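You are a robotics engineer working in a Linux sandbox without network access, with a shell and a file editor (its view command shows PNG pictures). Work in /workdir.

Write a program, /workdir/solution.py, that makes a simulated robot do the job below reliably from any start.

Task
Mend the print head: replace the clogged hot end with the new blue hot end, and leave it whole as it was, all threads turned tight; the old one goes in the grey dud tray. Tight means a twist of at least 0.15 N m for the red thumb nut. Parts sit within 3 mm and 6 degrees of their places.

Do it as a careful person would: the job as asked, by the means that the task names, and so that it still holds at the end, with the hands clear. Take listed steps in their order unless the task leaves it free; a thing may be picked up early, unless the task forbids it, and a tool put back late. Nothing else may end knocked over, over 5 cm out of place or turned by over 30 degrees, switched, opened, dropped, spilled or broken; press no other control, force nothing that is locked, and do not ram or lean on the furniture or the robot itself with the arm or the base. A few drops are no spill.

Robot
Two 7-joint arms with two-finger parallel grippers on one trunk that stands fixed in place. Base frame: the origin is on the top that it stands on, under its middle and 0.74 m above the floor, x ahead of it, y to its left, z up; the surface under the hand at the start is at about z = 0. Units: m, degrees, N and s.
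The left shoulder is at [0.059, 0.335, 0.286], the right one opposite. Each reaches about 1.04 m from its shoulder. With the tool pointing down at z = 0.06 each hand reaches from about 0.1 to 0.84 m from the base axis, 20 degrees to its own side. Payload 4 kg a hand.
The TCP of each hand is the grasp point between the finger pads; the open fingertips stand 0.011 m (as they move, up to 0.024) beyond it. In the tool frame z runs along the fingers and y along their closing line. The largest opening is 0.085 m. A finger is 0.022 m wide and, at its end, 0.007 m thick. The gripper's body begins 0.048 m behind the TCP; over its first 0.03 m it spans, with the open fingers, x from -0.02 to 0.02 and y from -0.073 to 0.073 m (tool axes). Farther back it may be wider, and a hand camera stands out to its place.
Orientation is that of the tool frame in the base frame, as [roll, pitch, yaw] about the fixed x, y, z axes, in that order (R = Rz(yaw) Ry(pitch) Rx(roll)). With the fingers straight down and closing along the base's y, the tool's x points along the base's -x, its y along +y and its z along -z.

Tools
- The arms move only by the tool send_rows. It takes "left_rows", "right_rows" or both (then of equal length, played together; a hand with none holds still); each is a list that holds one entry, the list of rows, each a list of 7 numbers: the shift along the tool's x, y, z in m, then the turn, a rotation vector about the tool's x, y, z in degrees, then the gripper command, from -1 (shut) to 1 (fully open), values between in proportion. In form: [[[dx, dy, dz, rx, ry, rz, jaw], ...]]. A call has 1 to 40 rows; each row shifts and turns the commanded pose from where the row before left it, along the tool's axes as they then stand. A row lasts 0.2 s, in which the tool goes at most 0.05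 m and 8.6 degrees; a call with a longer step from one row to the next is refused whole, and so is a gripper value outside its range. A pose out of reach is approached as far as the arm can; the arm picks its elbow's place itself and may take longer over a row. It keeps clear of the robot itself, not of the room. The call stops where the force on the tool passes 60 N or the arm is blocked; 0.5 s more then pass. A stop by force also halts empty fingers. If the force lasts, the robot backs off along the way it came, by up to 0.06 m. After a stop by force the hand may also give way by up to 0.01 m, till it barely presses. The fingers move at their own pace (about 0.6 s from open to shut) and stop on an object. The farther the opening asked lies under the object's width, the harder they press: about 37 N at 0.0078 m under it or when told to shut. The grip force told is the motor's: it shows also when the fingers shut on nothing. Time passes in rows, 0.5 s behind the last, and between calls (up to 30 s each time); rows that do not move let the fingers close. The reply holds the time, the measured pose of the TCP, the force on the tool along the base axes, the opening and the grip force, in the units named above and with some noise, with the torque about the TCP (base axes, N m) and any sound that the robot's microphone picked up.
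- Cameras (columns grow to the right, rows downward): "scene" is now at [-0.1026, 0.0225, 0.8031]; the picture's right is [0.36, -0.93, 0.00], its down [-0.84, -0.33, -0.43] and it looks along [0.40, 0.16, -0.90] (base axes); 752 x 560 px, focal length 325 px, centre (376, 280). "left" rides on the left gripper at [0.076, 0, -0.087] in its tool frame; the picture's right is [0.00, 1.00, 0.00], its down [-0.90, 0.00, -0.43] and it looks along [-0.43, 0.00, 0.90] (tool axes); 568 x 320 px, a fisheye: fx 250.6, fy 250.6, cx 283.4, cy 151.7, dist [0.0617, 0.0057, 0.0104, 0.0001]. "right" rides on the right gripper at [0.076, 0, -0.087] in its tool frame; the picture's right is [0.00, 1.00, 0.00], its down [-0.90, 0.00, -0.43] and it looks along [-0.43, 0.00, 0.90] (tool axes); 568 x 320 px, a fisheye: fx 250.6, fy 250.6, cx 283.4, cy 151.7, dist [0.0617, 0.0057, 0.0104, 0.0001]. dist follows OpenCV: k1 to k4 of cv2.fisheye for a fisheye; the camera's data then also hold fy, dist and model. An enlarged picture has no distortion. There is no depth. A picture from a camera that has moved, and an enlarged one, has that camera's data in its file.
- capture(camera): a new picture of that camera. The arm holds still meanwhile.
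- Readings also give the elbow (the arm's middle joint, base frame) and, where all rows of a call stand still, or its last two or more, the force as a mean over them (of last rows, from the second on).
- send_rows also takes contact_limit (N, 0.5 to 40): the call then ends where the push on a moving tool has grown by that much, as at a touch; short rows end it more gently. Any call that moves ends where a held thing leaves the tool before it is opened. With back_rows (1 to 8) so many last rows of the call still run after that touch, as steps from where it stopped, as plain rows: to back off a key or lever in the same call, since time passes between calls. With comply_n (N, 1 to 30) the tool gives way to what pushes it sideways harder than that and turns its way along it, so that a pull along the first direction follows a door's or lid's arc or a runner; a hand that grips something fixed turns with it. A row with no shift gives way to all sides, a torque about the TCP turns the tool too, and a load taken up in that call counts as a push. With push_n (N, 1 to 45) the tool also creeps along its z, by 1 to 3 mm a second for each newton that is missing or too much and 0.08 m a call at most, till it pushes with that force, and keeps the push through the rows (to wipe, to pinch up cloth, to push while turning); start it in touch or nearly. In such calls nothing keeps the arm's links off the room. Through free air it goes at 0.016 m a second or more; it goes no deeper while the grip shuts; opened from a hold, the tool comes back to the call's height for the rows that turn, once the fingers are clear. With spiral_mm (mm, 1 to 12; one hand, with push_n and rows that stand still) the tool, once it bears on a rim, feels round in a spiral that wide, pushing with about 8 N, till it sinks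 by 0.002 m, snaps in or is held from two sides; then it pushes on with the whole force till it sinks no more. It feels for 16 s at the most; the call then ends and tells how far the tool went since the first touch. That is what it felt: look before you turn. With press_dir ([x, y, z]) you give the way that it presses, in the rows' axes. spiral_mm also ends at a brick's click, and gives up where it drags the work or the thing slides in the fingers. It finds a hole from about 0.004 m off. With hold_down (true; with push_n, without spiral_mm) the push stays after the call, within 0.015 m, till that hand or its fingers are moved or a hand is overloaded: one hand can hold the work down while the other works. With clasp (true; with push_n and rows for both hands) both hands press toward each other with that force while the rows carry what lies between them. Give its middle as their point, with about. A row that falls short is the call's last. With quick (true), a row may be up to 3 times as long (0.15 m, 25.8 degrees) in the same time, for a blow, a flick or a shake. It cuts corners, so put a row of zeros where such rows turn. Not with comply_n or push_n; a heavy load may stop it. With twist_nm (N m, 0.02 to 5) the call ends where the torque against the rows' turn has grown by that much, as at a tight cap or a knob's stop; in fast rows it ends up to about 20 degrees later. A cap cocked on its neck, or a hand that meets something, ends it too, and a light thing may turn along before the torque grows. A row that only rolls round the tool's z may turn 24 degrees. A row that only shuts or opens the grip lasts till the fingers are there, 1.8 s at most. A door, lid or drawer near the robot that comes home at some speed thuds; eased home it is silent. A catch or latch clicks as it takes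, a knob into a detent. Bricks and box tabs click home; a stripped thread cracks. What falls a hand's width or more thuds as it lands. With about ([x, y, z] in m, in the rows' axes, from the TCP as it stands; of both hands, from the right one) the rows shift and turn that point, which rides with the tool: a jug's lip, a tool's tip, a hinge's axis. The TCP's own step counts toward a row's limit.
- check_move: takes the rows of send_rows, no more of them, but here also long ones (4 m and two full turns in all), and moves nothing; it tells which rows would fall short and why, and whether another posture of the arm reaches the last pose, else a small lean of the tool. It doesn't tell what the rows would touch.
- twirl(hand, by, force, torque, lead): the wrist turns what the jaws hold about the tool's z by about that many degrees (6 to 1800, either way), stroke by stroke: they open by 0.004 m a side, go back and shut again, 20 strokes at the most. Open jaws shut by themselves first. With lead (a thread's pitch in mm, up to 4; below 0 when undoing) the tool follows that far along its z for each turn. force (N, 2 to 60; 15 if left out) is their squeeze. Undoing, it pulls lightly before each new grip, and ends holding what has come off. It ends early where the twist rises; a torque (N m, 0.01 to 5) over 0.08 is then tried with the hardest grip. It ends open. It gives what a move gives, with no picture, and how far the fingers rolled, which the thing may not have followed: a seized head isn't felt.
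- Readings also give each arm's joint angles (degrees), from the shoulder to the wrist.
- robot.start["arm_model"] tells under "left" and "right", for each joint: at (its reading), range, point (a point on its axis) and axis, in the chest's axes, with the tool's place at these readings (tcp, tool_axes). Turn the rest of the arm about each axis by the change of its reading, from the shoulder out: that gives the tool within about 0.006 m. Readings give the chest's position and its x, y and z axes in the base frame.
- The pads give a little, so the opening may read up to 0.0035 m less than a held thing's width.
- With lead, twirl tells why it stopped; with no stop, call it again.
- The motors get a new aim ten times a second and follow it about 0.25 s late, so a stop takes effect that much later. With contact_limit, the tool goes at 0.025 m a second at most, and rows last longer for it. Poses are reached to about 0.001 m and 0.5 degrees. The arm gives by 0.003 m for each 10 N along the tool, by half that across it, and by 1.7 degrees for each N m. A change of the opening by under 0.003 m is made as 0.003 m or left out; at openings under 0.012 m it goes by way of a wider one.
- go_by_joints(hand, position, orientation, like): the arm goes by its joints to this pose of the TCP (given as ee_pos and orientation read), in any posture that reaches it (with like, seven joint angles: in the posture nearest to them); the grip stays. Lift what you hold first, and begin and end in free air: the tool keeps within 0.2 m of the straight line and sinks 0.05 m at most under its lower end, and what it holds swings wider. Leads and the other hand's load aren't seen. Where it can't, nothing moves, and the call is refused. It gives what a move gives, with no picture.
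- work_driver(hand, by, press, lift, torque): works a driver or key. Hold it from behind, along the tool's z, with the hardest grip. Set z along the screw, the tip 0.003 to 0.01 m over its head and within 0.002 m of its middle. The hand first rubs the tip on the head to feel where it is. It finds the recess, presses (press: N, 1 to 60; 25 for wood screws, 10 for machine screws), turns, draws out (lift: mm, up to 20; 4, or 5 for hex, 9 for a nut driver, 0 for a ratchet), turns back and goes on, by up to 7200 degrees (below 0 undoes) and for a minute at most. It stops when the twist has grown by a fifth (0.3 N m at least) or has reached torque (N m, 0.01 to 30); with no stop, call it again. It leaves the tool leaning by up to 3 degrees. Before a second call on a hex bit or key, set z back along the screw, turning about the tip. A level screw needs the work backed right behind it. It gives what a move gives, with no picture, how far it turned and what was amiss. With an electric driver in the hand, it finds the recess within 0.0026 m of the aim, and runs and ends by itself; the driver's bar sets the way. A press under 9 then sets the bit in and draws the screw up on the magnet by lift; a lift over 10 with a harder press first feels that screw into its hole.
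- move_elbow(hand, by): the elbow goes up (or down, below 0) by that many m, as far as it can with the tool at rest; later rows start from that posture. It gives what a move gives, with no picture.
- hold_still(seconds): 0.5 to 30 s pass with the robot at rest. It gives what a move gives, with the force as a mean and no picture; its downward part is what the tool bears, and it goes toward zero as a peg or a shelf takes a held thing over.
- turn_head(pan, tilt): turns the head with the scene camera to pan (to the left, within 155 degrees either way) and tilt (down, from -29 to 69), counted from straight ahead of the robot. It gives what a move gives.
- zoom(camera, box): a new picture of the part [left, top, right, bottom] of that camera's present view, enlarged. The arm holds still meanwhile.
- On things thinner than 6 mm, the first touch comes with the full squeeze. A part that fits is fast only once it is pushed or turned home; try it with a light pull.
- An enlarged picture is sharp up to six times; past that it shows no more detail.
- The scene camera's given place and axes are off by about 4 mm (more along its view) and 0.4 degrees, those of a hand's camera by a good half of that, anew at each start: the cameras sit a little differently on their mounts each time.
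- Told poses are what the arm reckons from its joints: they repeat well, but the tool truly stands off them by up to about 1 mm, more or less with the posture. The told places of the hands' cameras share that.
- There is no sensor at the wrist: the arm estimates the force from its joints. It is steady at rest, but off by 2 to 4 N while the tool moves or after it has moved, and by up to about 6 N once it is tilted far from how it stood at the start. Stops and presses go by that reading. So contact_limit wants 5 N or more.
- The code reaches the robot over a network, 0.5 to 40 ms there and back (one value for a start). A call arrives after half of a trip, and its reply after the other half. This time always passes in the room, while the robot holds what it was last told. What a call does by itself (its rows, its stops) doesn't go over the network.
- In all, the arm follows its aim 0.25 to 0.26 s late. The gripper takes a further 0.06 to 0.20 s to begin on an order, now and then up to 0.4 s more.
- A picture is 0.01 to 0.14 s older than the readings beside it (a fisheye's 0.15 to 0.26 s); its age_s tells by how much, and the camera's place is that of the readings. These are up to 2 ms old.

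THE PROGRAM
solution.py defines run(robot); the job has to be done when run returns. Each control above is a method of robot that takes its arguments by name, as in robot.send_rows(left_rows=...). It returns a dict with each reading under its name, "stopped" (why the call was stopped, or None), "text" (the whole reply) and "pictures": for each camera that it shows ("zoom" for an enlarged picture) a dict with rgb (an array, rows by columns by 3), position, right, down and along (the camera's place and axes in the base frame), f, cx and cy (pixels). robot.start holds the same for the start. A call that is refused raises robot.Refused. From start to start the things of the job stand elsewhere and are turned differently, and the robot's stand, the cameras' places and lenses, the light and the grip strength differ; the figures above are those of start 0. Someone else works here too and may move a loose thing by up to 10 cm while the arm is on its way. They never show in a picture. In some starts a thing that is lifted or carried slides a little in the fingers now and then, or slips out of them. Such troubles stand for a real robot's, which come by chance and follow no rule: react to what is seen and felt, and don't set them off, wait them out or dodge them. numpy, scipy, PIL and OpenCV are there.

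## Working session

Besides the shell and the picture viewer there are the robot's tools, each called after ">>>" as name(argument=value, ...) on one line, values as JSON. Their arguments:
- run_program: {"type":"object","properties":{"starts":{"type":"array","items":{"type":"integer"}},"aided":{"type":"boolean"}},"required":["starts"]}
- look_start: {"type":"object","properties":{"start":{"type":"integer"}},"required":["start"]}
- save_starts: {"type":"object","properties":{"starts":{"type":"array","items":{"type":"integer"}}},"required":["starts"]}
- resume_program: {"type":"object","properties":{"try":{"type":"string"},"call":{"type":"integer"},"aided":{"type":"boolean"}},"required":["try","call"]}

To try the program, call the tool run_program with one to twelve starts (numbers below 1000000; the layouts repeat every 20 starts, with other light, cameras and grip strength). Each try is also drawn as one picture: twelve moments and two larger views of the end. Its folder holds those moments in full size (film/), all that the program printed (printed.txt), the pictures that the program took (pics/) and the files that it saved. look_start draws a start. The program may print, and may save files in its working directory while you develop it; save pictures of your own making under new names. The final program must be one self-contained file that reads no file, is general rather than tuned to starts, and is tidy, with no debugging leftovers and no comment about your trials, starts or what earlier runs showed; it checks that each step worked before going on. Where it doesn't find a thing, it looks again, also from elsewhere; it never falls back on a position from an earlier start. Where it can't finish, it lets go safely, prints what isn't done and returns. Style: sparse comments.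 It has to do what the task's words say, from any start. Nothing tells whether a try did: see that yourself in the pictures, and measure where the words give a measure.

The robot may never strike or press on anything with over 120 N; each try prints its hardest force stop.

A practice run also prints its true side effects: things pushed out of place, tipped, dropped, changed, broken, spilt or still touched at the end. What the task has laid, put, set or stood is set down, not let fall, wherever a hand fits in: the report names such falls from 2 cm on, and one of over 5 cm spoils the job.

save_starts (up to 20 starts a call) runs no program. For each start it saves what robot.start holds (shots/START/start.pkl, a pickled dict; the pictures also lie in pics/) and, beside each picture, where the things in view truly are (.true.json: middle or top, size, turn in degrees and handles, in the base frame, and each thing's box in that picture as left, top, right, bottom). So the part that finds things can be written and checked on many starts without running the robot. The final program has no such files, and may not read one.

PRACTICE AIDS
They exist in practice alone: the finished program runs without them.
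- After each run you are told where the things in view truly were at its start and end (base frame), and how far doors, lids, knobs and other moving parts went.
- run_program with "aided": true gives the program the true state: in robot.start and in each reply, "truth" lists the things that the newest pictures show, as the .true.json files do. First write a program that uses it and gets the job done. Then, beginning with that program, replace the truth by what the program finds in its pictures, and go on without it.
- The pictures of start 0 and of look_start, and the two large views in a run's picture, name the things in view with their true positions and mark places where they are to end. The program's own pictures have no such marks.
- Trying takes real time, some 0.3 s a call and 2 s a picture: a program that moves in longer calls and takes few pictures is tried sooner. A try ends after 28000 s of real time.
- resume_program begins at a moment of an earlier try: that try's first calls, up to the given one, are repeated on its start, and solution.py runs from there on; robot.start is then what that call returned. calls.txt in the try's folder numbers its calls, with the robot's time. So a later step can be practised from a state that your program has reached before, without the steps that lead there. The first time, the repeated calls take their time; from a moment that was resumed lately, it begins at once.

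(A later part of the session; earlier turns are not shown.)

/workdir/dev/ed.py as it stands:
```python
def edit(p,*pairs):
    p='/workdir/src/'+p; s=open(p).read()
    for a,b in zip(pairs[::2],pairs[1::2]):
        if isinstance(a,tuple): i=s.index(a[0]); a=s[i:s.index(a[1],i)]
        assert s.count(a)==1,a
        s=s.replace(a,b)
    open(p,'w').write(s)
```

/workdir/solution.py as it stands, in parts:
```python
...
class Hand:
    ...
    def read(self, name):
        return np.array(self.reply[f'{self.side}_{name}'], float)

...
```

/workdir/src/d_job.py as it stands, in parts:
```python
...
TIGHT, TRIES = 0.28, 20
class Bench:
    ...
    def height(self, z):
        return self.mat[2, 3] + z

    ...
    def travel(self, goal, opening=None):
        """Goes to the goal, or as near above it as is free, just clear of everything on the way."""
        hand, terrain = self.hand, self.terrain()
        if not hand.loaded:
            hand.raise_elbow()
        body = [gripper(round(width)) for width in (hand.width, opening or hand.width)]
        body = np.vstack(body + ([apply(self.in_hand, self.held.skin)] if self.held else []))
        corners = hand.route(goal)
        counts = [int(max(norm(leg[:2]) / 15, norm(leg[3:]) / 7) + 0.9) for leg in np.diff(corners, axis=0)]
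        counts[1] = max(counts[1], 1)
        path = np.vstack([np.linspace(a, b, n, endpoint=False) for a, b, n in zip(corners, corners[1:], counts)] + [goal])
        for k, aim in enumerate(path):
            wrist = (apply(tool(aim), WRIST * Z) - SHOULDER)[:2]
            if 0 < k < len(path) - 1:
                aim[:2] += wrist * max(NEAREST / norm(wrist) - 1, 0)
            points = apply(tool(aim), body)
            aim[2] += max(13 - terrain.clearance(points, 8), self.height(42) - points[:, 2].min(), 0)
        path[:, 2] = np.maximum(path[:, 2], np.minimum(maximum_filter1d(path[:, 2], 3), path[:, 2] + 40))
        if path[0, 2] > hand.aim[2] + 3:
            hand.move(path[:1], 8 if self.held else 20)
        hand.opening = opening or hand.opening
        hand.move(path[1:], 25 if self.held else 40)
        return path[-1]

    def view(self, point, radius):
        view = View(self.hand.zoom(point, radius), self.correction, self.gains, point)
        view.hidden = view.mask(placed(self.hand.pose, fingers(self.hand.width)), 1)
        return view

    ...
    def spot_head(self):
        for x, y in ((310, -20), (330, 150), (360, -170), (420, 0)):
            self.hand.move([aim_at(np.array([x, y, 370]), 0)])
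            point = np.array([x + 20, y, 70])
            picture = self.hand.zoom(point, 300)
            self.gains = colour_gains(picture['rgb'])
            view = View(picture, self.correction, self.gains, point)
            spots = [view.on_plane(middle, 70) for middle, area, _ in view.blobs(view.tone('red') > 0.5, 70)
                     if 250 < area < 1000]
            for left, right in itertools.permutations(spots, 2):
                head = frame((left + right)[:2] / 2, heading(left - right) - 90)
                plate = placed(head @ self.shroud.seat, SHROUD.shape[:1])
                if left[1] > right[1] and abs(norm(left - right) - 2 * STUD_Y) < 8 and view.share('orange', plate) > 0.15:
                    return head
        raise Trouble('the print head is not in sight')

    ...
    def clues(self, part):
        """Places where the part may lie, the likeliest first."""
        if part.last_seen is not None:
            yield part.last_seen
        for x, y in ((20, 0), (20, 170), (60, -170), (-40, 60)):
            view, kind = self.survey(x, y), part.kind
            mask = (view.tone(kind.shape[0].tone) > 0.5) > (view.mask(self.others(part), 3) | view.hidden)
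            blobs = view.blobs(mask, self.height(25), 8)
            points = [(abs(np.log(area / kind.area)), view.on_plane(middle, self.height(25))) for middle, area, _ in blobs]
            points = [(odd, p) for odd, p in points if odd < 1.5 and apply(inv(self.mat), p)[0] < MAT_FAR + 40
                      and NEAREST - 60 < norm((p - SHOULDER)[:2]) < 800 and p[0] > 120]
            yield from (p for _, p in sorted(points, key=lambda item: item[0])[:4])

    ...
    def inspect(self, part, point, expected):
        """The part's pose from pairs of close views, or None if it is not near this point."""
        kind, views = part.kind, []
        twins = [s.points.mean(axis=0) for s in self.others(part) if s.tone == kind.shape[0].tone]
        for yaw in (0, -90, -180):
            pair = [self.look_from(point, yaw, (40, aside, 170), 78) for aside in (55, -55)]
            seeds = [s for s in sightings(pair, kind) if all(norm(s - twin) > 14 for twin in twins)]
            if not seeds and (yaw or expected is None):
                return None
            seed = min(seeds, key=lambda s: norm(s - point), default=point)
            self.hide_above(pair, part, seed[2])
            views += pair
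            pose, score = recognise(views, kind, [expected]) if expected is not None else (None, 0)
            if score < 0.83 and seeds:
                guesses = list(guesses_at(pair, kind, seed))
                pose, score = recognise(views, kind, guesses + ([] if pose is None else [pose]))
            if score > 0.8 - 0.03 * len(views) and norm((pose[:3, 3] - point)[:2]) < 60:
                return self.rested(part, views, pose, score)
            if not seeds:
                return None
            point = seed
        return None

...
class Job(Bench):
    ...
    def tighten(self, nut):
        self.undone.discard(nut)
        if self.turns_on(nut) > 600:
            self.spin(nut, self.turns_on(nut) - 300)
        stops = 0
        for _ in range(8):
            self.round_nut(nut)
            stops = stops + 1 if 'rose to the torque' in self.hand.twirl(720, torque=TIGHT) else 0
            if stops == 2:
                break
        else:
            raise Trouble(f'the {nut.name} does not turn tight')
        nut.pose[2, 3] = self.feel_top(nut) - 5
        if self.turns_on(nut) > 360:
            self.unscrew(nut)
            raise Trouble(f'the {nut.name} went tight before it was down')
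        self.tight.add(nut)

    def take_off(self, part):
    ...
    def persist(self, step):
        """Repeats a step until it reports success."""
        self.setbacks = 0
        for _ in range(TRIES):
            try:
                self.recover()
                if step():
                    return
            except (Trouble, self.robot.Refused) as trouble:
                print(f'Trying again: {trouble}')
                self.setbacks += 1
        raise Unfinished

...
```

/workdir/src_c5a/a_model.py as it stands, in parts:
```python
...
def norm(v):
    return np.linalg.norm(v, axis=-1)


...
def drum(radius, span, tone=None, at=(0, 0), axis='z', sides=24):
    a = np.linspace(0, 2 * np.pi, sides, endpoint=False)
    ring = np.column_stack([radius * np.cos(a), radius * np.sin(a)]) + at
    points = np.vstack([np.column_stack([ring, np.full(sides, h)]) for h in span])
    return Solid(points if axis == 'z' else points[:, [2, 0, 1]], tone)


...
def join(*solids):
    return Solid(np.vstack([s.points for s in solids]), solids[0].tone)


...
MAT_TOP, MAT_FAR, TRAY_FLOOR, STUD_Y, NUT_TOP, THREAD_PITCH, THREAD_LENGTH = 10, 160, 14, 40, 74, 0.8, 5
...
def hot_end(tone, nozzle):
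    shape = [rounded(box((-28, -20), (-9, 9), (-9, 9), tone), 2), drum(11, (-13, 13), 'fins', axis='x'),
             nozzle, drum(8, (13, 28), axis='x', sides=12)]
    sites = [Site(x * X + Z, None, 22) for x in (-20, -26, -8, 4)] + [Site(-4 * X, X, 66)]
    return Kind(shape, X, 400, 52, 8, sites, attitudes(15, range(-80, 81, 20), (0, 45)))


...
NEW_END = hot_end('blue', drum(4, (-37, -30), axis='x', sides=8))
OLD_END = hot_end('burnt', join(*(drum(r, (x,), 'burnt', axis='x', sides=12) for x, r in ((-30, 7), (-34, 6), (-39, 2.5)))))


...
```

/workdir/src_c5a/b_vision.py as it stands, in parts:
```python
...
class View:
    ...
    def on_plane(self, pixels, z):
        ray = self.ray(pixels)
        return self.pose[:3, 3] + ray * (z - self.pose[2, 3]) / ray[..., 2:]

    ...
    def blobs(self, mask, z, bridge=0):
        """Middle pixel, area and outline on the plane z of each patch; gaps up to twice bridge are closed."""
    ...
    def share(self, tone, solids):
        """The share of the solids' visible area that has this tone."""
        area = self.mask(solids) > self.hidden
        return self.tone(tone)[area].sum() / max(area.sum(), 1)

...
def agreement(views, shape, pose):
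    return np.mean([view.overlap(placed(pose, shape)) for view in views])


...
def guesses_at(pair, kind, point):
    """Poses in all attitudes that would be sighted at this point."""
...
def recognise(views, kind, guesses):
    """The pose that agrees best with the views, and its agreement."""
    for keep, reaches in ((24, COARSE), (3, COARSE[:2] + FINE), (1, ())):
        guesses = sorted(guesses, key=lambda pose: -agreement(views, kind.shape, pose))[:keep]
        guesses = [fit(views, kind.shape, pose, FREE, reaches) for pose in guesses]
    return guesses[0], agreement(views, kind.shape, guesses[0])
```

```bash
cd /workdir; cat src/b_vision.py
```

```text
def ramp(value, middle, width):
    return np.clip((value - middle) / width + 0.5, 0, 1)


def camera_pose(picture):
    pose = np.eye(4)
    pose[:3] = np.column_stack([picture['right'], picture['down'], picture['along'],
                                np.asarray(picture['position']) * 1000])
    return pose


def colour_gains(rgb):
    """Gains that bring the green mat to a standard colour."""
    pixels = rgb.reshape(-1, 3).astype(float)
    r, g, b = pixels.T
    mat = pixels[(g > 1.1 * r) & (g > 1.05 * b) & (g > 40)]
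    return np.array([86, 120, 97]) / np.median(mat, axis=0) if len(mat) > 3000 else np.ones(3)


class View:
    """An undistorted picture with its camera's pose in the base frame."""

    def __init__(self, picture, correction, gains, target):
        self.told = camera_pose(picture)
        self.pose = self.told @ correction
        self.f = picture['f']
        self.centre = np.array([picture['cx'], picture['cy']])
        self.raw = picture['rgb']
        self.size = self.raw.shape[:2]
        self.rgb = cv2.GaussianBlur((self.raw * gains).astype(np.float32), (0, 0), 0.8)
        self.mm = float(self.f / self.local(target)[2])
        self.hidden = self.mask([])
        self.tone = functools.lru_cache(None)(lambda name: self.classify(name).astype(np.float32))
        self.patches = functools.lru_cache(None)(self.label)

    def local(self, points):
        return (points - self.pose[:3, 3]) @ self.pose[:3, :3]

    def project(self, points):
        q = self.local(points)
        return self.centre + self.f * q[..., :2] / np.maximum(q[..., 2:], 5)

    def ray(self, pixels):
        flat = (pixels - self.centre) / self.f
        return np.concatenate([flat, np.ones_like(flat[..., :1])], axis=-1) @ self.pose[:3, :3].T

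    def on_plane(self, pixels, z):
        ray = self.ray(pixels)
        return self.pose[:3, 3] + ray * (z - self.pose[2, 3]) / ray[..., 2:]

    def paint(self, mask, solid, value=1):
        hull = cv2.convexHull(np.clip(self.project(solid.points), -4e3, 4e3).astype(np.float32))
        cv2.fillConvexPoly(mask, np.round(hull * 16).astype(np.int32), value, shift=4)

    def mask(self, solids, margin=0):
        mask = np.zeros(self.size, np.uint8)
        for solid in solids:
            self.paint(mask, solid)
        return cv2.dilate(mask, self.disc(margin)) if margin else mask

    def disc(self, radius):
        return cv2.getStructuringElement(cv2.MORPH_ELLIPSE, (2 * max(round(radius * self.mm), 1) + 1,) * 2)

    def classify(self, name):
        r, g, b = cv2.split(self.rgb)
        if name in ('red', 'orange'):
            hue, depth = (g - 1.06 * b) / np.maximum(r - b, 1), (r - np.minimum(g, b)) / (r + 12)
            beyond_red = ramp(hue, 0.11, 0.06)
            if name == 'orange':
                return ramp(depth, 0.36, 0.14) * beyond_red * (1 - ramp(hue, 0.41, 0.08))
            # A nut's glossy flank mirrors the mat and shows as a thin, dark orange band.
            orange = self.tone('orange')
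            flank = cv2.morphologyEx(orange, cv2.MORPH_TOPHAT, np.ones(self.disc(4).shape)) * (1 - ramp(g, 34, 8))
            return np.minimum(ramp(depth, 0.26, 0.1) * (1 - beyond_red) + flank, 1)
        if name == 'burnt':
            r, g, b = cv2.split(cv2.GaussianBlur(self.rgb, (0, 0), 0.2 * self.mm))
            hue = (g - 1.06 * b) / np.maximum(r - b, 1)
            return ramp((r - g) / (r + 3), 0.125, 0.06) * ramp(hue, 0.11, 0.06) * (1 - ramp(hue, 0.44, 0.08))
        if name == 'hole':
            depth = np.maximum(r - g, 0)
            around = cv2.morphologyEx(depth, cv2.MORPH_CLOSE, np.ones(self.disc(4).shape))
            return 1 - ramp(depth / (around + 1), 0.65, 0.2)
        if name in ('plain', 'fan'):
            return 1 - ramp((r - b) / (r + 12), 0.36, 0.14)
        if name == 'blue':
            return ramp((b - g) / (b + 12), 0.22, 0.12) * (b > r)
        if name == 'green':
            return ramp((g - r) / (g + 6), 0.16, 0.08) * ramp((g - b) / (g + 6), 0.09, 0.06)
        if name == 'grey':
            top = self.rgb.max(axis=2)
            return 1 - ramp((top - self.rgb.min(axis=2)) / (top + 6), 0.15, 0.08)
        if name == 'bright':
            return ramp(self.rgb.min(axis=2), 90, 40)
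        return self.stripes(np.log(r + g + b + 30)) * (1 - ramp((b - r) / (b + 30), 0.3, 0.1))

    def stripes(self, shade):
        """Marks the close parallel lines of cooling fins."""
        shade = cv2.GaussianBlur(shade, (0, 0), 0.25 * self.mm) - cv2.GaussianBlur(shade, (0, 0), 0.7 * self.mm)
        du, dv = (cv2.Sobel(shade, cv2.CV_32F, d, 1 - d) * self.mm / 8 for d in (1, 0))
        doubled = np.dstack([du ** 2 - dv ** 2, 2 * du * dv]) / (du ** 2 + dv ** 2 + 0.08 ** 2)[..., None]
        doubled = cv2.resize(doubled, None, fx=1 / self.mm, fy=1 / self.mm, interpolation=cv2.INTER_AREA)
        aligned = cv2.medianBlur(norm(cv2.GaussianBlur(doubled, (0, 0), 1.5)), 5)
        aligned = cv2.morphologyEx(aligned, cv2.MORPH_OPEN, cv2.getStructuringElement(cv2.MORPH_ELLIPSE, (13, 13)))
        return ramp(cv2.resize(aligned, self.size[::-1]), 0.27, 0.1)

    def label(self, name):
        mask = cv2.morphologyEx((self.tone(name) > 0.5).astype(np.uint8), cv2.MORPH_OPEN, self.disc(0.6))
        return cv2.connectedComponents(mask)[1]

    def blobs(self, mask, z, bridge=0):
        """Middle pixel, area and outline on the plane z of each patch; gaps up to twice bridge are closed."""
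        mask = cv2.morphologyEx(mask.astype(np.uint8), cv2.MORPH_OPEN, self.disc(1))
        joined = cv2.dilate(mask, np.ones(self.disc(bridge).shape)) if bridge else mask
        count, labels = cv2.connectedComponents(joined)
        found = []
        for k in range(1, count):
            pixels = cv2.findNonZero((labels == k).astype(np.uint8) & mask)
            middle = pixels[:, 0].mean(axis=0)
            if self.ray(middle)[2] < -0.3:
                cell = self.on_plane(middle + [[0, 0], [1, 0], [0, 1]], z)
                area = len(pixels) * norm(np.cross(cell[1] - cell[0], cell[2] - cell[0]))
                found.append((middle, area, self.on_plane(cv2.convexHull(pixels)[:, 0], z)))
        return found

    def share(self, tone, solids):
        """The share of the solids' visible area that has this tone."""
        area = self.mask(solids) > self.hidden
        return self.tone(tone)[area].sum() / max(area.sum(), 1)

    def drawing(self, solids):
        """For each pixel, the number (from 1) of the solid that shows there."""
        drawing = self.mask([])
        for k in np.argsort([-norm(self.local(s.points.mean(axis=0))) for s in solids]):
            self.paint(drawing, solids[k], int(k) + 1)
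        return drawing

    @staticmethod
    def showing(solids, drawing, tone):
        return np.array([0] + [s.tone == tone for s in solids], np.uint8)[drawing]

    def outline(self, solids):
        """Points on the visible edges of the solids, with their outward normals in the picture, tone and spacing."""
        found, drawing = [], self.drawing(solids)
        for number, solid in enumerate(solids, 1):
            if solid.tone in (None, 'fan'):
                continue
            uv = self.project(solid.points)
            ring = cv2.convexHull(uv.astype(np.float32), returnPoints=False)[:, 0]
            ring = np.append(ring, ring[0])
            sides = np.diff(uv[ring], axis=0)
            lengths = norm(sides) + 1e-6
            run = np.append(0, np.cumsum(lengths))
            at = (np.arange(90) + 0.5) * run[-1] / 90
            k = np.searchsorted(run, at) - 1
            along = ((at - run[k]) / lengths[k])[:, None]
            points = solid.points[ring[k]] * (1 - along) + solid.points[ring[k + 1]] * along
            normals = sides[k][:, ::-1] * [1, -1] / lengths[k, None]
            u, v = np.round(self.project(points) + [2 * normals, -2 * normals]).astype(int).transpose(2, 0, 1)
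            keep = (u[0] > 4) & (v[0] > 4) & (u[0] < self.size[1] - 5) & (v[0] < self.size[0] - 5)
            u, v = u[:, keep], v[:, keep]
            outside, inside = drawing[v, u]
            keep[keep] = ((outside == 0) | (solid.tone == 'hole')) & (inside == number) & (self.hidden[v[0], u[0]] == 0)
            if keep.any():
                found.append((points[keep], normals[keep], solid.tone, run[-1] / 90))
        return found

    def edges(self, points, normals, tone, reach):
        """How far outward the seen edge lies from each outline point, and how much that counts."""
        steps = np.linspace(-reach, reach, 17)[None, :, None] * self.mm * normals[:, None]
        spots = (self.project(points)[:, None] + steps).astype(np.float32)
        inside = cv2.remap(self.tone(tone), spots, None, cv2.INTER_LINEAR, borderMode=cv2.BORDER_REPLICATE)
        weight = np.ones(len(points))
        if reach < 1:
            weight = np.clip(inside[:, :3].mean(axis=1) - inside[:, -3:].mean(axis=1), 0, 1) ** 2
            colour = cv2.remap(self.rgb, spots, None, cv2.INTER_LINEAR, borderMode=cv2.BORDER_REPLICATE)
            colour = colour - colour[:, -3:].mean(axis=1, keepdims=True)
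            step = colour[:, :3].mean(axis=1, keepdims=True)
            inside = np.clip((colour * step).sum(axis=2) / ((step ** 2).sum(axis=2) + 1), 0, 1)
        miss = (inside.mean(axis=1) - 0.5) * 2 * reach
        if reach < 1:
            weight = weight / (1 + (miss / 0.25) ** 2)
        return miss, weight * (0.2 if tone == 'fins' else 1)

    def contrast(self, solids):
        """The share of the solids' visible outline that lies on an edge of their tone."""
        seen = length = 0
        for points, normals, tone, spacing in self.outline(solids):
            if tone != 'fins':
                seen += spacing * np.count_nonzero(self.edges(points, normals, tone, 0.8)[1] > 0.1)
                length += spacing * len(points)
        return seen / max(length, 1)

    def overlap(self, solids):
        """Agreement, from 0 to 1, between the solids and the patches of their tones that they touch."""
        drawing, shares, weights = self.drawing(solids), [], []
        for name in {s.tone for s in solids} - {None, 'fan'}:
            drawn, patches = self.showing(solids, drawing, name) > 0, self.patches(name)
            touched = np.bincount(patches[drawn], minlength=patches.max() + 1) > 2 * self.mm ** 2
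            touched[0] = False
            seen = touched[patches]
            both = np.count_nonzero(seen & drawn)
            wrong = np.count_nonzero((seen ^ drawn) > self.hidden)
            shares.append(both / max(both + wrong, 0.5 * np.count_nonzero(drawn), 1))
            weights.append(np.count_nonzero(drawn) ** 0.4 * (0.6 if name == 'fins' else 1))
        return np.dot(shares, weights) / max(sum(weights), 1)


FREE, LEVEL, FLAT = (1, 1, 1, 1, 1, 1), (1, 1, 1, 0, 0, 1), (1, 1, 0, 0, 0, 1)
SHIFT = (1, 1, 0, 0, 0, 0)
COARSE, FINE = (6, 3, 1.5), (1.2, 0.8, 0.8)


def fit(views, shape, pose, free, reaches=(4, 2) + FINE):
    """Moves a shape, along and about the free axes, until its outline lies on the seen edges."""
    basis = np.diag(np.repeat([1, 1 / 20], 3) * free)
    pose = pose.copy()
    for reach in np.repeat(reaches, 3):
        normal, pull = 0.02 * np.eye(6), np.zeros(6)
        for view in views:
            for points, normals, tone, spacing in view.outline(placed(pose, shape)):
                miss, weight = view.edges(points, normals, tone, reach)
                weight = weight * spacing / view.mm
                q = view.local(points)
                push = np.column_stack([normals, -(normals * q[:, :2]).sum(axis=1) / q[:, 2]]) @ view.pose[:3, :3].T
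                rows = np.hstack([push, np.cross(points - pose[:3, 3], push)]) @ basis
                normal += rows.T @ (rows * weight[:, None]) + np.eye(6) * weight.sum() * 0.001 * reach
                pull += rows.T @ (miss * weight)
        step = basis @ np.linalg.solve(normal, pull)
        pose[:3, 3] += step[:3]
        pose[:3, :3] = Rotation.from_rotvec(step[3:]).as_matrix() @ pose[:3, :3]
    return pose


def agreement(views, shape, pose):
    return np.mean([view.overlap(placed(pose, shape)) for view in views])


def crossing(pair, pixels):
    """Where the rays through a pixel of each of two views meet, and by how much they miss each other."""
    (a, b), (p, q) = (view.ray(pixel) for view, pixel in zip(pair, pixels)), (view.pose[:3, 3] for view in pair)
    s, t = np.linalg.lstsq(np.column_stack([a, -b]), q - p, rcond=None)[0]
    return (p + s * a + q + t * b) / 2, norm(p + s * a - q - t * b)


def sightings(pair, kind):
    """Points where blobs of a part's main tone in two views meet."""
    tone, bridge = kind.shape[0].tone, 18 if kind is SHROUD else 0
    middles = [[middle for middle, area, _ in view.blobs((view.tone(tone) > 0.5) > view.hidden, 30, bridge)
                if 0.15 < area / kind.area < 3] for view in pair]
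    found = [crossing(pair, pixels) for pixels in itertools.product(*middles)]
    return [point for point, miss in found if miss < 12 and -15 < point[2] < 110]


def guesses_at(pair, kind, point):
    """Poses in all attitudes that would be sighted at this point."""
    for attitude in kind.attitudes:
        pose = frame(point) @ attitude
        solids = placed(pose, kind.shape)
        areas = [cv2.findNonZero(view.showing(solids, view.drawing(solids), solids[0].tone)) for view in pair]
        if all(area is not None for area in areas):
            yield frame(point - crossing(pair, [area[:, 0].mean(axis=0) for area in areas])[0]) @ pose


def recognise(views, kind, guesses):
    """The pose that agrees best with the views, and its agreement."""
    for keep, reaches in ((24, COARSE), (3, COARSE[:2] + FINE), (1, ())):
        guesses = sorted(guesses, key=lambda pose: -agreement(views, kind.shape, pose))[:keep]
        guesses = [fit(views, kind.shape, pose, FREE, reaches) for pose in guesses]
    return guesses[0], agreement(views, kind.shape, guesses[0])
```

```bash
cd /workdir; cat src/c_hand.py; cat dev/build.py; cat dev/ed.py
```

```text
# An aim is a pose of the hand: x, y, z, yaw, pitch, roll. At yaw 0 its camera is on the side toward the robot.
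DOWN = np.diag([-1.0, 1, -1, 1])
SHOULDER, WRIST, NEAREST = np.array([59.0, -335, 286]), -310, 252
HOME, HOME_JOINTS = np.array([480, -200, 400, -90, 0, 0]), [18, 22, 0, 63, 0, 95, 72]
UPRIGHT = np.array([1, 1, 1, 1, 0, 0])


def facing(yaw, pitch=0.0, roll=0.0):
    return frame(yaw=yaw, roll=roll) @ frame(pitch=pitch) @ DOWN


def tool(aim):
    pose = facing(*aim[3:])
    pose[:3, 3] = aim[:3]
    return pose


def easy_yaw(point):
    """The yaw in the middle of the wrist's range."""
    return heading(point[:2] - SHOULDER[:2]) - 178


def aim_at(point, yaw, pitch=0.0, roll=0.0):
    return np.array([*point, easy_yaw(point) + wrap(yaw - easy_yaw(point)), pitch, roll])


def vantage(point, yaw, back, aside, above):
    """The aim that puts the hand's camera that far behind, beside and above the point."""
    return aim_at(point + apply(frame(yaw=yaw), [76 - back, aside, above - 87]), yaw)


def raised(aim, by):
    return aim + [0, 0, by, 0, 0, 0]


def is_easy(aim):
    """Whether the wrist keeps its distance from the shoulder and the trunk."""
    wrist = apply(tool(aim), WRIST * Z)
    return norm(wrist - SHOULDER) > NEAREST - 5 and wrist[0] > 125


class Hand:
    def __init__(self, robot, side):
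        self.robot, self.side, self.reply = robot, side, robot.start
        self.opening = 85
        self.loaded = self.stuck = False
        self.lens = robot.start['pictures'][side]
        self.mount = inv(self.pose) @ camera_pose(self.lens)

    def read(self, name):
        return np.array(self.reply[f'{self.side}_{name}'], float)

    @property
    def width(self):
        return float(self.read('gripper_width')) * 1000

    @property
    def wrist(self):
        return self.read('joint angles')[6]

    @property
    def pose(self):
        return frame(self.read('ee_pos') * 1000, *self.read('orientation')[::-1])

    @property
    def aim(self):
        pose = self.pose @ DOWN
        yaw, roll, pitch = Rotation.from_matrix(pose[:3, :3]).as_euler('ZXY', degrees=True)
        about = self.wrist - 190 + heading(pose[:3, 3] - SHOULDER)
        return np.array([*pose[:3, 3], about + wrap(yaw - about), pitch, roll])

    @property
    def jaw(self):
        return float(np.clip(self.opening / 42.5 - 1, -1, 1))

    def call(self, control, **arguments):
        self.reply = getattr(self.robot, control)(**arguments)
        if self.loaded and (self.width < 1.5 or 'left the tool' in (self.reply['stopped'] or '')):
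            self.loaded = False
            raise Trouble('it slipped out of the fingers')
        return self.reply['stopped']

    def rows(self, aims, step, turn=8):
        rows, aim, pose = [], self.aim, self.pose
        for goal in aims:
            count = int(max(norm(goal[:3] - aim[:3]) / step, norm(goal[3:] - aim[3:]) / turn) - 0.03) + 1
            for between_aim in np.linspace(aim, goal, count + 1)[1:]:
                change = inv(pose) @ tool(between_aim)
                rows.append([*(change[:3, 3] / 1000).tolist(), *turn_of(change).tolist(), self.jaw])
                pose = tool(between_aim)
            aim = goal
        return rows

    def send(self, rows, **options):
        for k in range(0, len(rows), 40):
            if self.call('send_rows', **{f'{self.side}_rows': [rows[k:k + 40]]}, **options):
                return True
        return False

    def miss(self, aim):
        error = inv(self.pose) @ tool(aim)
        return max(norm(error[:3, 3]), norm(turn_of(error)))

    def move(self, aims, step=40, within=2.0):
        self.send(self.rows(aims, step, 7.5))
        self.settle(aims[-1], within)

    def settle(self, aim, within=0.4):
        for _ in range(3):
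            if self.miss(aim) > 8:
                self.stuck = True
                raise Trouble('the arm did not get where it was sent')
            if self.miss(aim) <= within:
                return
            self.send(self.rows([aim], 10))

    def touch(self, aim, step):
        """Goes gently toward the aim; tells whether something stopped it twice at the same height."""
        height = np.inf
        while self.send(self.rows([aim], step, 2), contact_limit=6):
            if height - self.aim[2] < 0.7:
                return True
            height = self.aim[2]
        return False

    def grip(self, opening):
        self.opening = opening
        self.send([[0, 0, 0, 0, 0, 0, self.jaw]])

    def roll(self, angle, pitch=0.0):
        """Turns clockwise about the fingers, following a thread of this pitch."""
        count = int(abs(angle) / 13) + 1
        if self.send([[0, 0, float(angle / count / 360 * pitch / 1000), 0, 0, float(angle / count), self.jaw]] * count):
            raise Trouble('the wrist was stopped')

    def twirl(self, by, **options):
        self.loaded, self.opening = False, 32
        self.call('twirl', hand=self.side, by=by, force=25, lead=THREAD_PITCH * np.sign(by), **options)
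        return self.reply['text']

    def raise_elbow(self):
        if abs(self.read('joint angles')[2]) > 25:
            self.call('move_elbow', hand=self.side, by=0.3)

    @property
    def strained(self):
        joints = self.read('joint angles')
        return self.stuck or norm(self.aim[4:]) > 10 or joints[1] < 0 or abs(joints[4]) > 70

    def go_home(self):
        """Lifts the hand high and puts the arm in its usual posture."""
        self.send(self.rows([raised(self.aim, 40)], 20))
        for _ in range(8):
            self.send(self.rows([raised(self.aim * UPRIGHT, HOME[2] - self.aim[2])], 30))
            if self.aim[2] > HOME[2] - 20:
                break
        if self.aim[2] < 180:
            raise Trouble('the arm cannot be lifted')
        self.call('go_by_joints', hand=self.side, position=(HOME[:3] / 1000).tolist(),
                  orientation=[180, 0, float(HOME[3] + 180)], like=HOME_JOINTS)
        self.stuck = False

    def route(self, goal):
        """The corners of the way to the goal; the hand leans only at either end, so that the wrist does not flip."""
        return [self.aim, self.aim * UPRIGHT, goal * UPRIGHT, goal]

    def can_reach(self, goal):
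        rows = self.rows([raised(aim, 40) for aim in self.route(goal)] + [goal], 120, 25)
        try:
            return 'fall short' not in self.robot.check_move(**{f'{self.side}_rows': [rows]})['text']
        except self.robot.Refused:
            return False

    def zoom(self, point, radius):
        """An enlarged picture of the ball of this radius round the point."""
        self.call('hold_still', seconds=0.5)
        q = apply(inv(self.pose @ self.mount), point)
        angle = between(q / norm(q), Z) * np.pi / 180
        angle *= 1 + self.lens['dist'][0] * angle ** 2
        middle = [self.lens['cx'], self.lens['cy']] + self.lens['f'] * angle * q[:2] / (norm(q[:2]) + 1e-9)
        half = np.clip(self.lens['f'] * np.arctan(radius / norm(q)), 48, 230)
        size = np.array(self.lens['rgb'].shape[1::-1])
        span = np.minimum([2 * half, 2 * half], size)
        corner = np.clip(middle - span / 2, 0, size - span)
        reply = self.robot.zoom(camera=self.side, box=[int(v) for v in (*corner, *(corner + span))])
        picture = reply['pictures']['zoom']
        # The camera's place is tied to the TCP's reading, since that is what moves are judged by.
        position = self.pose[:3, 3] - camera_pose(picture)[:3, :3] @ inv(self.mount)[:3, 3]
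        return dict(picture, position=position / 1000)


class Terrain:
    """The height of the highest thing over each millimetre of the table."""
    CORNER = np.array([-100, -800])

    def __init__(self, table, solids, points):
        self.heights = np.full((1600, 1100), table, np.float32)
        for solid in sorted(solids, key=lambda s: s.points[:, 2].max()):
            hull = cv2.convexHull(np.round((solid.points[:, :2] - self.CORNER) * 16).astype(np.int32))
            cv2.fillConvexPoly(self.heights, hull, float(solid.points[:, 2].max()), shift=4)
        np.maximum.at(self.heights, self.cells(points), points[:, 2])
        self.grown = functools.lru_cache(None)(lambda margin: cv2.dilate(self.heights, np.ones((2 * margin + 1,) * 2)))

    def cells(self, points):
        last = np.array(self.heights.shape) - 1
        return tuple(np.clip(np.round(points[:, :2] - self.CORNER).astype(int)[:, ::-1], 0, last).T)

    def clearance(self, points, margin):
        """The least height of the points above everything within the margin round them."""
        return (points[:, 2] - self.grown(margin)[self.cells(points)]).min()

    def free_spots(self, level, least, room, near):
        """Spots on the surface at this level, in easy reach and with that much room if it can be had."""
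        space = cv2.distanceTransform((abs(self.heights - level) < 0.5).astype(np.uint8), cv2.DIST_L2, 5)
        v, u = np.nonzero(space[::5, ::5] > least)
        spots = 5 * np.column_stack([u, v]) + self.CORNER
        cost = norm(spots - near[:2]) + 30 * np.maximum(room - space[5 * v, 5 * u], 0)
        cost += 30 * np.maximum(NEAREST + 10 - norm(spots - SHOULDER[:2]), 0) + 3 * np.maximum(230 - spots[:, 0], 0)
        chosen = []
        while len(chosen) < 8 and len(spots):
            chosen.append(spots[cost.argmin()])
            keep = norm(spots - chosen[-1]) > 50
            spots, cost = spots[keep], cost[keep]
        return chosen


Grip = namedtuple('Grip', 'aim axes width opening cost exact')


def closing_lines(part, site):
    """The hand's yaws and rolls for closing on a site, and how far from square each is."""
    axis = part.pose[:3, :3] @ part.kind.axis
    if site.across is None and abs(axis[2]) > 0.95:
        return [(yaw, 0, 0) for yaw in range(0, 360, 15)]
    across = np.cross(Z, axis) if site.across is None else part.pose[:3, :3] @ site.across
    lines = [line / norm(line) for line in (across, -across) if abs(line[2]) < 0.83]
    return [(heading(line) - 90 + skew, 90 - between(line, Z), abs(skew))
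            for line in lines for skew in (0, 22, -22, 45, -45)]


def possible_grips(part, pitches):
    """Ways to take a part where it lies; exact ones put it back in its seat as it is held."""
    axis = part.pose[:3, :3] @ part.kind.axis
    for rank, site in enumerate(part.kind.sites):
        point = apply(part.pose, site.point)
        for (yaw, roll, skew), pitch in itertools.product(closing_lines(part, site), pitches):
            axes = facing(yaw, pitch, roll)[:3, :3]
            twist = abs(wrap(yaw - easy_yaw(point)))
            base = 4 * rank + 2 * skew + 0.15 * np.hypot(pitch, roll) + 0.005 * twist + 0.3 * max(twist - 155, 0)
            base += 3 * (axes[:, 0] @ axis > 0.7)
            for aside, bite, gap in itertools.product((0, 3, -3, 7, -7), (2.5, 1.5), (8, 4.5, 13)):
                aim = aim_at(point - axes @ [aside, 0, fingertip(site.width) - bite], yaw, pitch, roll)
                failures = sum(norm(bad[:3] - aim[:3]) < 8 and norm(bad[3:] - aim[3:]) < 20 for bad in part.bad_grips)
                cost = base + abs(aside) - bite + abs(gap - 8) + 40 * failures
                opening = min(round(site.width + 2 * gap), 85)
                yield Grip(aim, axes, site.width, opening, cost, rank == skew == pitch == round(roll) == aside == 0)
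"""build.py final | build.py dev [state.pkl] [extra.py ...] [key=value ...]"""
import sys,glob,pickle,base64,re
src=''.join(open(f).read() for f in sorted(glob.glob('/workdir/src/[a-z]_*.py')))
if sys.argv[1]=='dev':
    src+=open('/workdir/dev/hook.py').read()
    for a in sys.argv[2:]:
        if a.endswith('.pkl'):
            d=pickle.load(open(a,'rb'));d['call']=int(re.search(r'call(\d+)',a).group(1))
            src+='\n_STATE=_pickle.loads(_b64.b64decode(%r))\n'%base64.b64encode(pickle.dumps(d));print('resume at call',d['call'])
        elif a.endswith('.py'): src+='\n'+open(a).read()
        else:
            k,v=a.split('=');src+='\n_OPT[%r]=%s\n'%(k,v)
open('/workdir/solution.py','w').write(src);compile(src,'solution.py','exec');print(len(src.split('\n')),'lines')
def edit(p,*pairs):
    p='/workdir/src/'+p; s=open(p).read()
    for a,b in zip(pairs[::2],pairs[1::2]):
        if isinstance(a,tuple): i=s.index(a[0]); a=s[i:s.index(a[1],i)]
        assert s.count(a)==1,a
        s=s.replace(a,b)
    open(p,'w').write(s)
```

```bash
cd /workdir; python - <<'EOF'
exec(open('dev/ed.py').read())
edit('a_model.py',
"""OLD_END = hot_end('burnt', join(*(drum(r, (x,), 'burnt', axis='x', sides=12) for x, r in ((-30, 7), (-34, 6), (-39, 2.5)))))
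""",
"""OLD_END = hot_end('burnt', join(*(drum(radius, (x,), 'burnt', axis='x', sides=12)
                                  for x, radius in ((-30, 7), (-34, 6), (-39, 2.5)))))
""")
edit('d_job.py',
"""        path = np.vstack([np.linspace(a, b, n, endpoint=False) for a, b, n in zip(corners, corners[1:], counts)] + [goal])
""",
"""        legs = [np.linspace(a, b, n, endpoint=False) for a, b, n in zip(corners, corners[1:], counts)]
        path = np.vstack(legs + [goal])
""",
"""                if left[1] > right[1] and abs(norm(left - right) - 2 * STUD_Y) < 8 and view.share('orange', plate) > 0.15:
                    return head
""",
"""                is_pair = left[1] > right[1] and abs(norm(left - right) - 2 * STUD_Y) < 8
                if is_pair and view.share('orange', plate) > 0.15:
                    return head
""",
"""            blobs = view.blobs(mask, self.height(25), 8)
            points = [(abs(np.log(area / kind.area)), view.on_plane(middle, self.height(25))) for middle, area, _ in blobs]
""",
"""            points = [(abs(np.log(area / kind.area)), view.on_plane(middle, self.height(25)))
                      for middle, area, _ in view.blobs(mask, self.height(25), 8)]
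""",
"""                guesses = list(guesses_at(pair, kind, seed))
                pose, score = recognise(views, kind, guesses + ([] if pose is None else [pose]))
""",
"""                guesses = list(guesses_at(pair, kind, seed)) + ([] if pose is None else [pose])
                pose, score = recognise(views, kind, guesses)
""",
"""            pose, score = recognise(views, kind, [expected]) if expected is not None else (None, 0)
""",
"""            pose, score = recognise(views, kind, [] if expected is None else [expected])
""",
"""            except (Trouble, self.robot.Refused) as trouble:
""",
"""            except (Trouble, self.robot.Refused, ValueError, cv2.error) as trouble:
""",
"""        self.tight.add(nut)
""",
"""        print(f'The {nut.name} took {TIGHT} N m, with its top at {nut.pose[2, 3] + 5 - self.height(0):.1f} mm.')
        self.tight.add(nut)
""")
edit('b_vision.py',
'''    """The pose that agrees best with the views, and its agreement."""
''',
'''    """The pose that agrees best with the views, and its agreement."""
    if not guesses:
        return None, 0
''')
EOF
python dev/build.py final; awk 'length>120{print FILENAME": "FNR}' solution.py; python -m pyflakes solution.py 2>&1 | head
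```

```text
1326 lines
python3.13: No module named pyflakes
```

>>> run_program(starts=[1001,1006,1012,1019])

```text
start 1001: the program ran to its end; ended at 996 s after 508 calls; force stops 0; side effects: none; picture: runs/027_start1001/film.png
truly, at the start (base frame, m): new blue hot end middle [0.423, -0.137, 0.021], turned -21.0 degrees; orange fan shroud middle [0.319, -0.02, 0.054], turned -90.0 degrees; red thumb nut middle [0.33, 0.02, 0.065], turned -90.0 degrees; red thumb nut middle [0.33, -0.06, 0.065], turned -90.0 degrees; clogged hot end middle [0.326, -0.02, 0.041], turned -90.0 degrees; dud tray top [0.385, 0.155, 0.014], turned -90.0 degrees; grey dud tray middle [0.385, 0.155, 0.023], turned -90.0 degrees; print head carriage middle [0.346, -0.02, 0.044], turned -90.0 degrees; print head leaflet middle [0.614, -0.023, 0.133], turned -93.0 degrees; print head board middle [0.35, -0.02, 0.015], turned -90.0 degrees
truly, at the end (base frame, m): new blue hot end middle [0.327, -0.02, 0.041], turned -90.0 degrees; orange fan shroud middle [0.319, -0.021, 0.054], turned -90.0 degrees; red thumb nut middle [0.33, 0.02, 0.065], turned 75.0 degrees; red thumb nut middle [0.33, -0.06, 0.065], turned 97.0 degrees; clogged hot end middle [0.387, 0.156, 0.025], turned -180.0 degrees; dud tray top [0.385, 0.155, 0.014], turned -90.0 degrees; print head carriage middle [0.346, -0.02, 0.044], turned -90.0 degrees; print head board middle [0.35, -0.02, 0.015], turned -90.0 degrees; print head leaflet middle [0.614, -0.023, 0.133], turned -93.0 degrees; grey dud tray middle [0.385, 0.155, 0.023], turned -90.0 degrees
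The left nut took 0.28 N m, with its top at 74.4 mm.
The right nut took 0.28 N m, with its top at 74.0 mm.
The print head is mended.

start 1006: the program ran to its end; ended at 989 s after 507 calls; force stops 0; side effects: none; picture: runs/027_start1006/film.png
truly, at the start (base frame, m): new blue hot end middle [0.326, -0.178, 0.021], turned -80.0 degrees; orange fan shroud middle [0.269, 0.03, 0.054], turned -90.0 degrees; red thumb nut middle [0.28, 0.07, 0.065], turned -90.0 degrees; red thumb nut middle [0.28, -0.01, 0.065], turned -90.0 degrees; clogged hot end middle [0.276, 0.03, 0.041], turned -90.0 degrees; dud tray top [0.335, 0.205, 0.014], turned -90.0 degrees; print head leaflet middle [0.564, 0.031, 0.133], turned -92.0 degrees; grey dud tray middle [0.335, 0.205, 0.023], turned -90.0 degrees; print head carriage middle [0.296, 0.03, 0.044], turned -90.0 degrees; print head board middle [0.3, 0.03, 0.015], turned -90.0 degrees
truly, at the end (base frame, m): new blue hot end middle [0.277, 0.031, 0.041], turned -91.0 degrees; orange fan shroud middle [0.27, 0.031, 0.054], turned -90.0 degrees; red thumb nut middle [0.28, 0.07, 0.065], turned 82.0 degrees; red thumb nut middle [0.28, -0.01, 0.065], turned 117.0 degrees; clogged hot end middle [0.336, 0.205, 0.025], turned -180.0 degrees; dud tray top [0.335, 0.205, 0.014], turned -90.0 degrees; print head carriage middle [0.296, 0.03, 0.044], turned -90.0 degrees; print head board middle [0.3, 0.03, 0.015], turned -90.0 degrees; grey dud tray middle [0.335, 0.205, 0.023], turned -90.0 degrees; print head leaflet middle [0.564, 0.031, 0.133], turned -92.0 degrees
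The left nut took 0.28 N m, with its top at 73.9 mm.
The right nut took 0.28 N m, with its top at 74.0 mm.
The print head is mended.

start 1012: the program ran to its end; ended at 1001 s after 493 calls; force stops 0; side effects: none; picture: runs/027_start1012/film.png
truly, at the start (base frame, m): new blue hot end middle [0.339, -0.177, 0.021], turned -34.0 degrees; orange fan shroud middle [0.269, 0.03, 0.054], turned -90.0 degrees; red thumb nut middle [0.28, 0.07, 0.065], turned -90.0 degrees; red thumb nut middle [0.28, -0.01, 0.065], turned -90.0 degrees; clogged hot end middle [0.276, 0.03, 0.041], turned -90.0 degrees; dud tray top [0.335, 0.205, 0.014], turned -90.0 degrees; print head leaflet middle [0.565, 0.03, 0.133], turned -90.0 degrees; print head carriage middle [0.296, 0.03, 0.044], turned -90.0 degrees; grey dud tray middle [0.335, 0.205, 0.023], turned -90.0 degrees; print head board middle [0.3, 0.03, 0.015], turned -90.0 degrees
truly, at the end (base frame, m): new blue hot end middle [0.276, 0.031, 0.041], turned -91.0 degrees; orange fan shroud middle [0.27, 0.031, 0.054], turned -90.0 degrees; red thumb nut middle [0.28, 0.07, 0.065], turned 84.0 degrees; red thumb nut middle [0.28, -0.01, 0.065], turned 81.0 degrees; clogged hot end middle [0.336, 0.204, 0.025], turned -180.0 degrees; dud tray top [0.335, 0.205, 0.014], turned -90.0 degrees; print head carriage middle [0.296, 0.03, 0.044], turned -90.0 degrees; print head board middle [0.3, 0.03, 0.015], turned -90.0 degrees; grey dud tray middle [0.335, 0.205, 0.023], turned -90.0 degrees; print head leaflet middle [0.565, 0.03, 0.133], turned -90.0 degrees
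The left nut took 0.28 N m, with its top at 73.9 mm.
The right nut took 0.28 N m, with its top at 74.2 mm.
The print head is mended.

start 1019: the program ran to its end; ended at 1006 s after 517 calls; force stops 0; side effects: none; picture: runs/027_start1019/film.png
truly, at the start (base frame, m): new blue hot end middle [0.442, -0.223, 0.021], turned -134.0 degrees; orange fan shroud middle [0.319, -0.07, 0.054], turned -90.0 degrees; red thumb nut middle [0.33, -0.03, 0.065], turned -90.0 degrees; red thumb nut middle [0.33, -0.11, 0.065], turned -90.0 degrees; clogged hot end middle [0.326, -0.07, 0.041], turned -90.0 degrees; dud tray top [0.385, 0.105, 0.014], turned -90.0 degrees; grey dud tray middle [0.385, 0.105, 0.023], turned -90.0 degrees; print head leaflet middle [0.616, -0.031, 0.133], turned -87.0 degrees; print head carriage middle [0.346, -0.07, 0.044], turned -90.0 degrees; print head board middle [0.35, -0.07, 0.015], turned -90.0 degrees
truly, at the end (base frame, m): new blue hot end middle [0.327, -0.068, 0.041], turned -90.0 degrees; orange fan shroud middle [0.319, -0.07, 0.054], turned -89.0 degrees; red thumb nut middle [0.33, -0.03, 0.065], turned 75.0 degrees; red thumb nut middle [0.33, -0.11, 0.065], turned 147.0 degrees; clogged hot end middle [0.389, 0.106, 0.025], turned 180.0 degrees; dud tray top [0.385, 0.105, 0.014], turned -90.0 degrees; print head carriage middle [0.346, -0.07, 0.044], turned -90.0 degrees; print head board middle [0.35, -0.07, 0.015], turned -90.0 degrees; grey dud tray middle [0.385, 0.105, 0.023], turned -90.0 degrees; print head leaflet middle [0.616, -0.031, 0.133], turned -87.0 degrees
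The left nut took 0.28 N m, with its top at 73.9 mm.
The right nut took 0.28 N m, with its top at 74.0 mm.
The print head is mended.
```

View /workdir/runs/027_start1001/film.png

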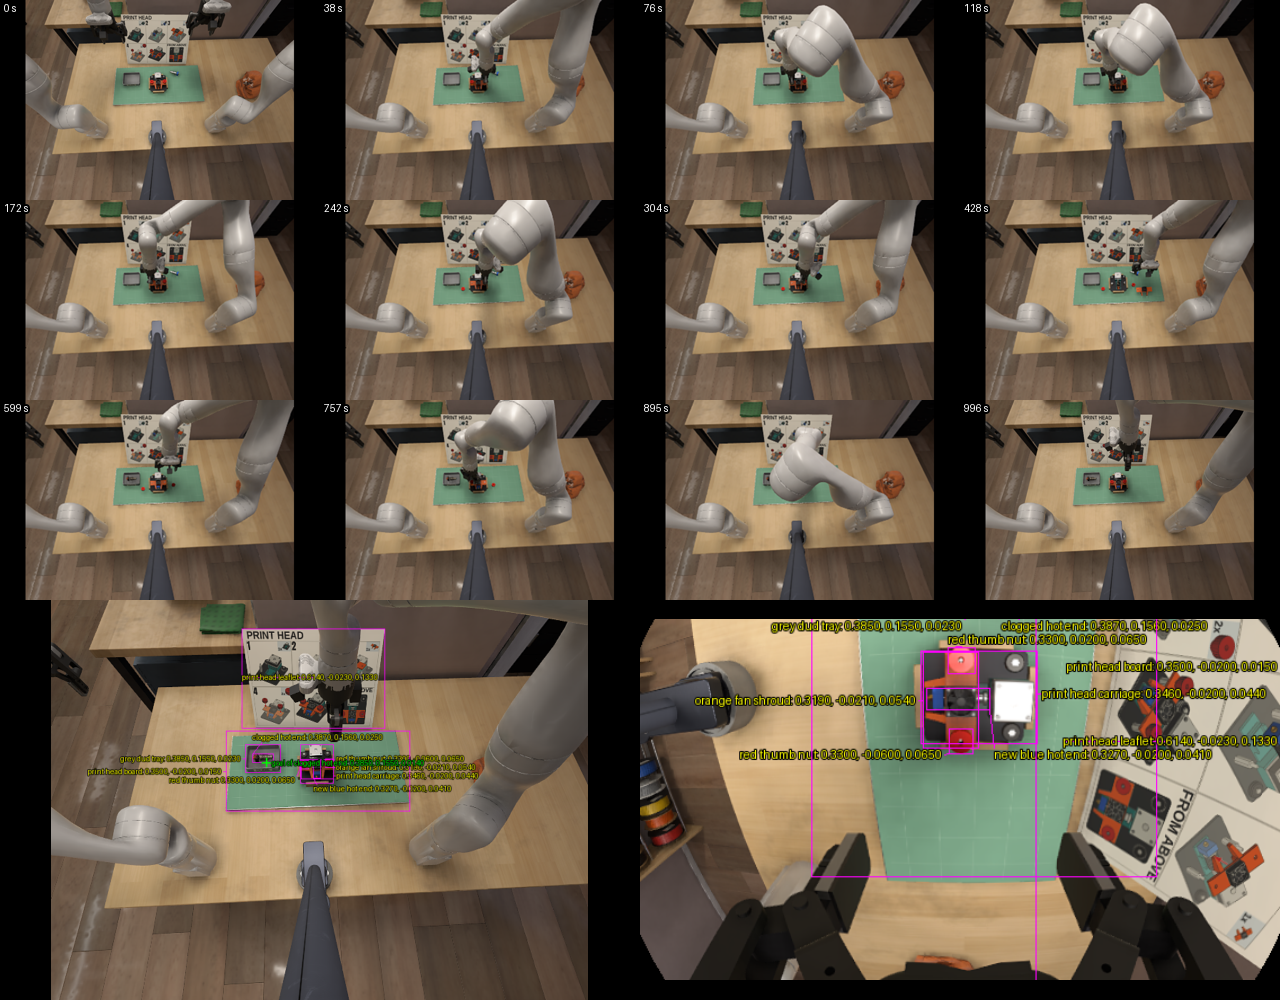

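```bash
cd /workdir; cp -r src src_c6a; cp solution.py final_v1.py; ls runs/027_start1001 runs/027_start1001/film; cat runs/027_start1001/printed.txt
```

```text
runs/027_start1001:
calls.txt
film
film.png
pics
printed.txt
solution.py

runs/027_start1001/film:
00_0s.png
01_38s.png
02_76s.png
03_118s.png
04_172s.png
05_242s.png
06_304s.png
07_428s.png
08_599s.png
09_757s.png
10_895s.png
11_996s.png
The left nut took 0.28 N m, with its top at 74.4 mm.
The right nut took 0.28 N m, with its top at 74.0 mm.
The print head is mended.
```

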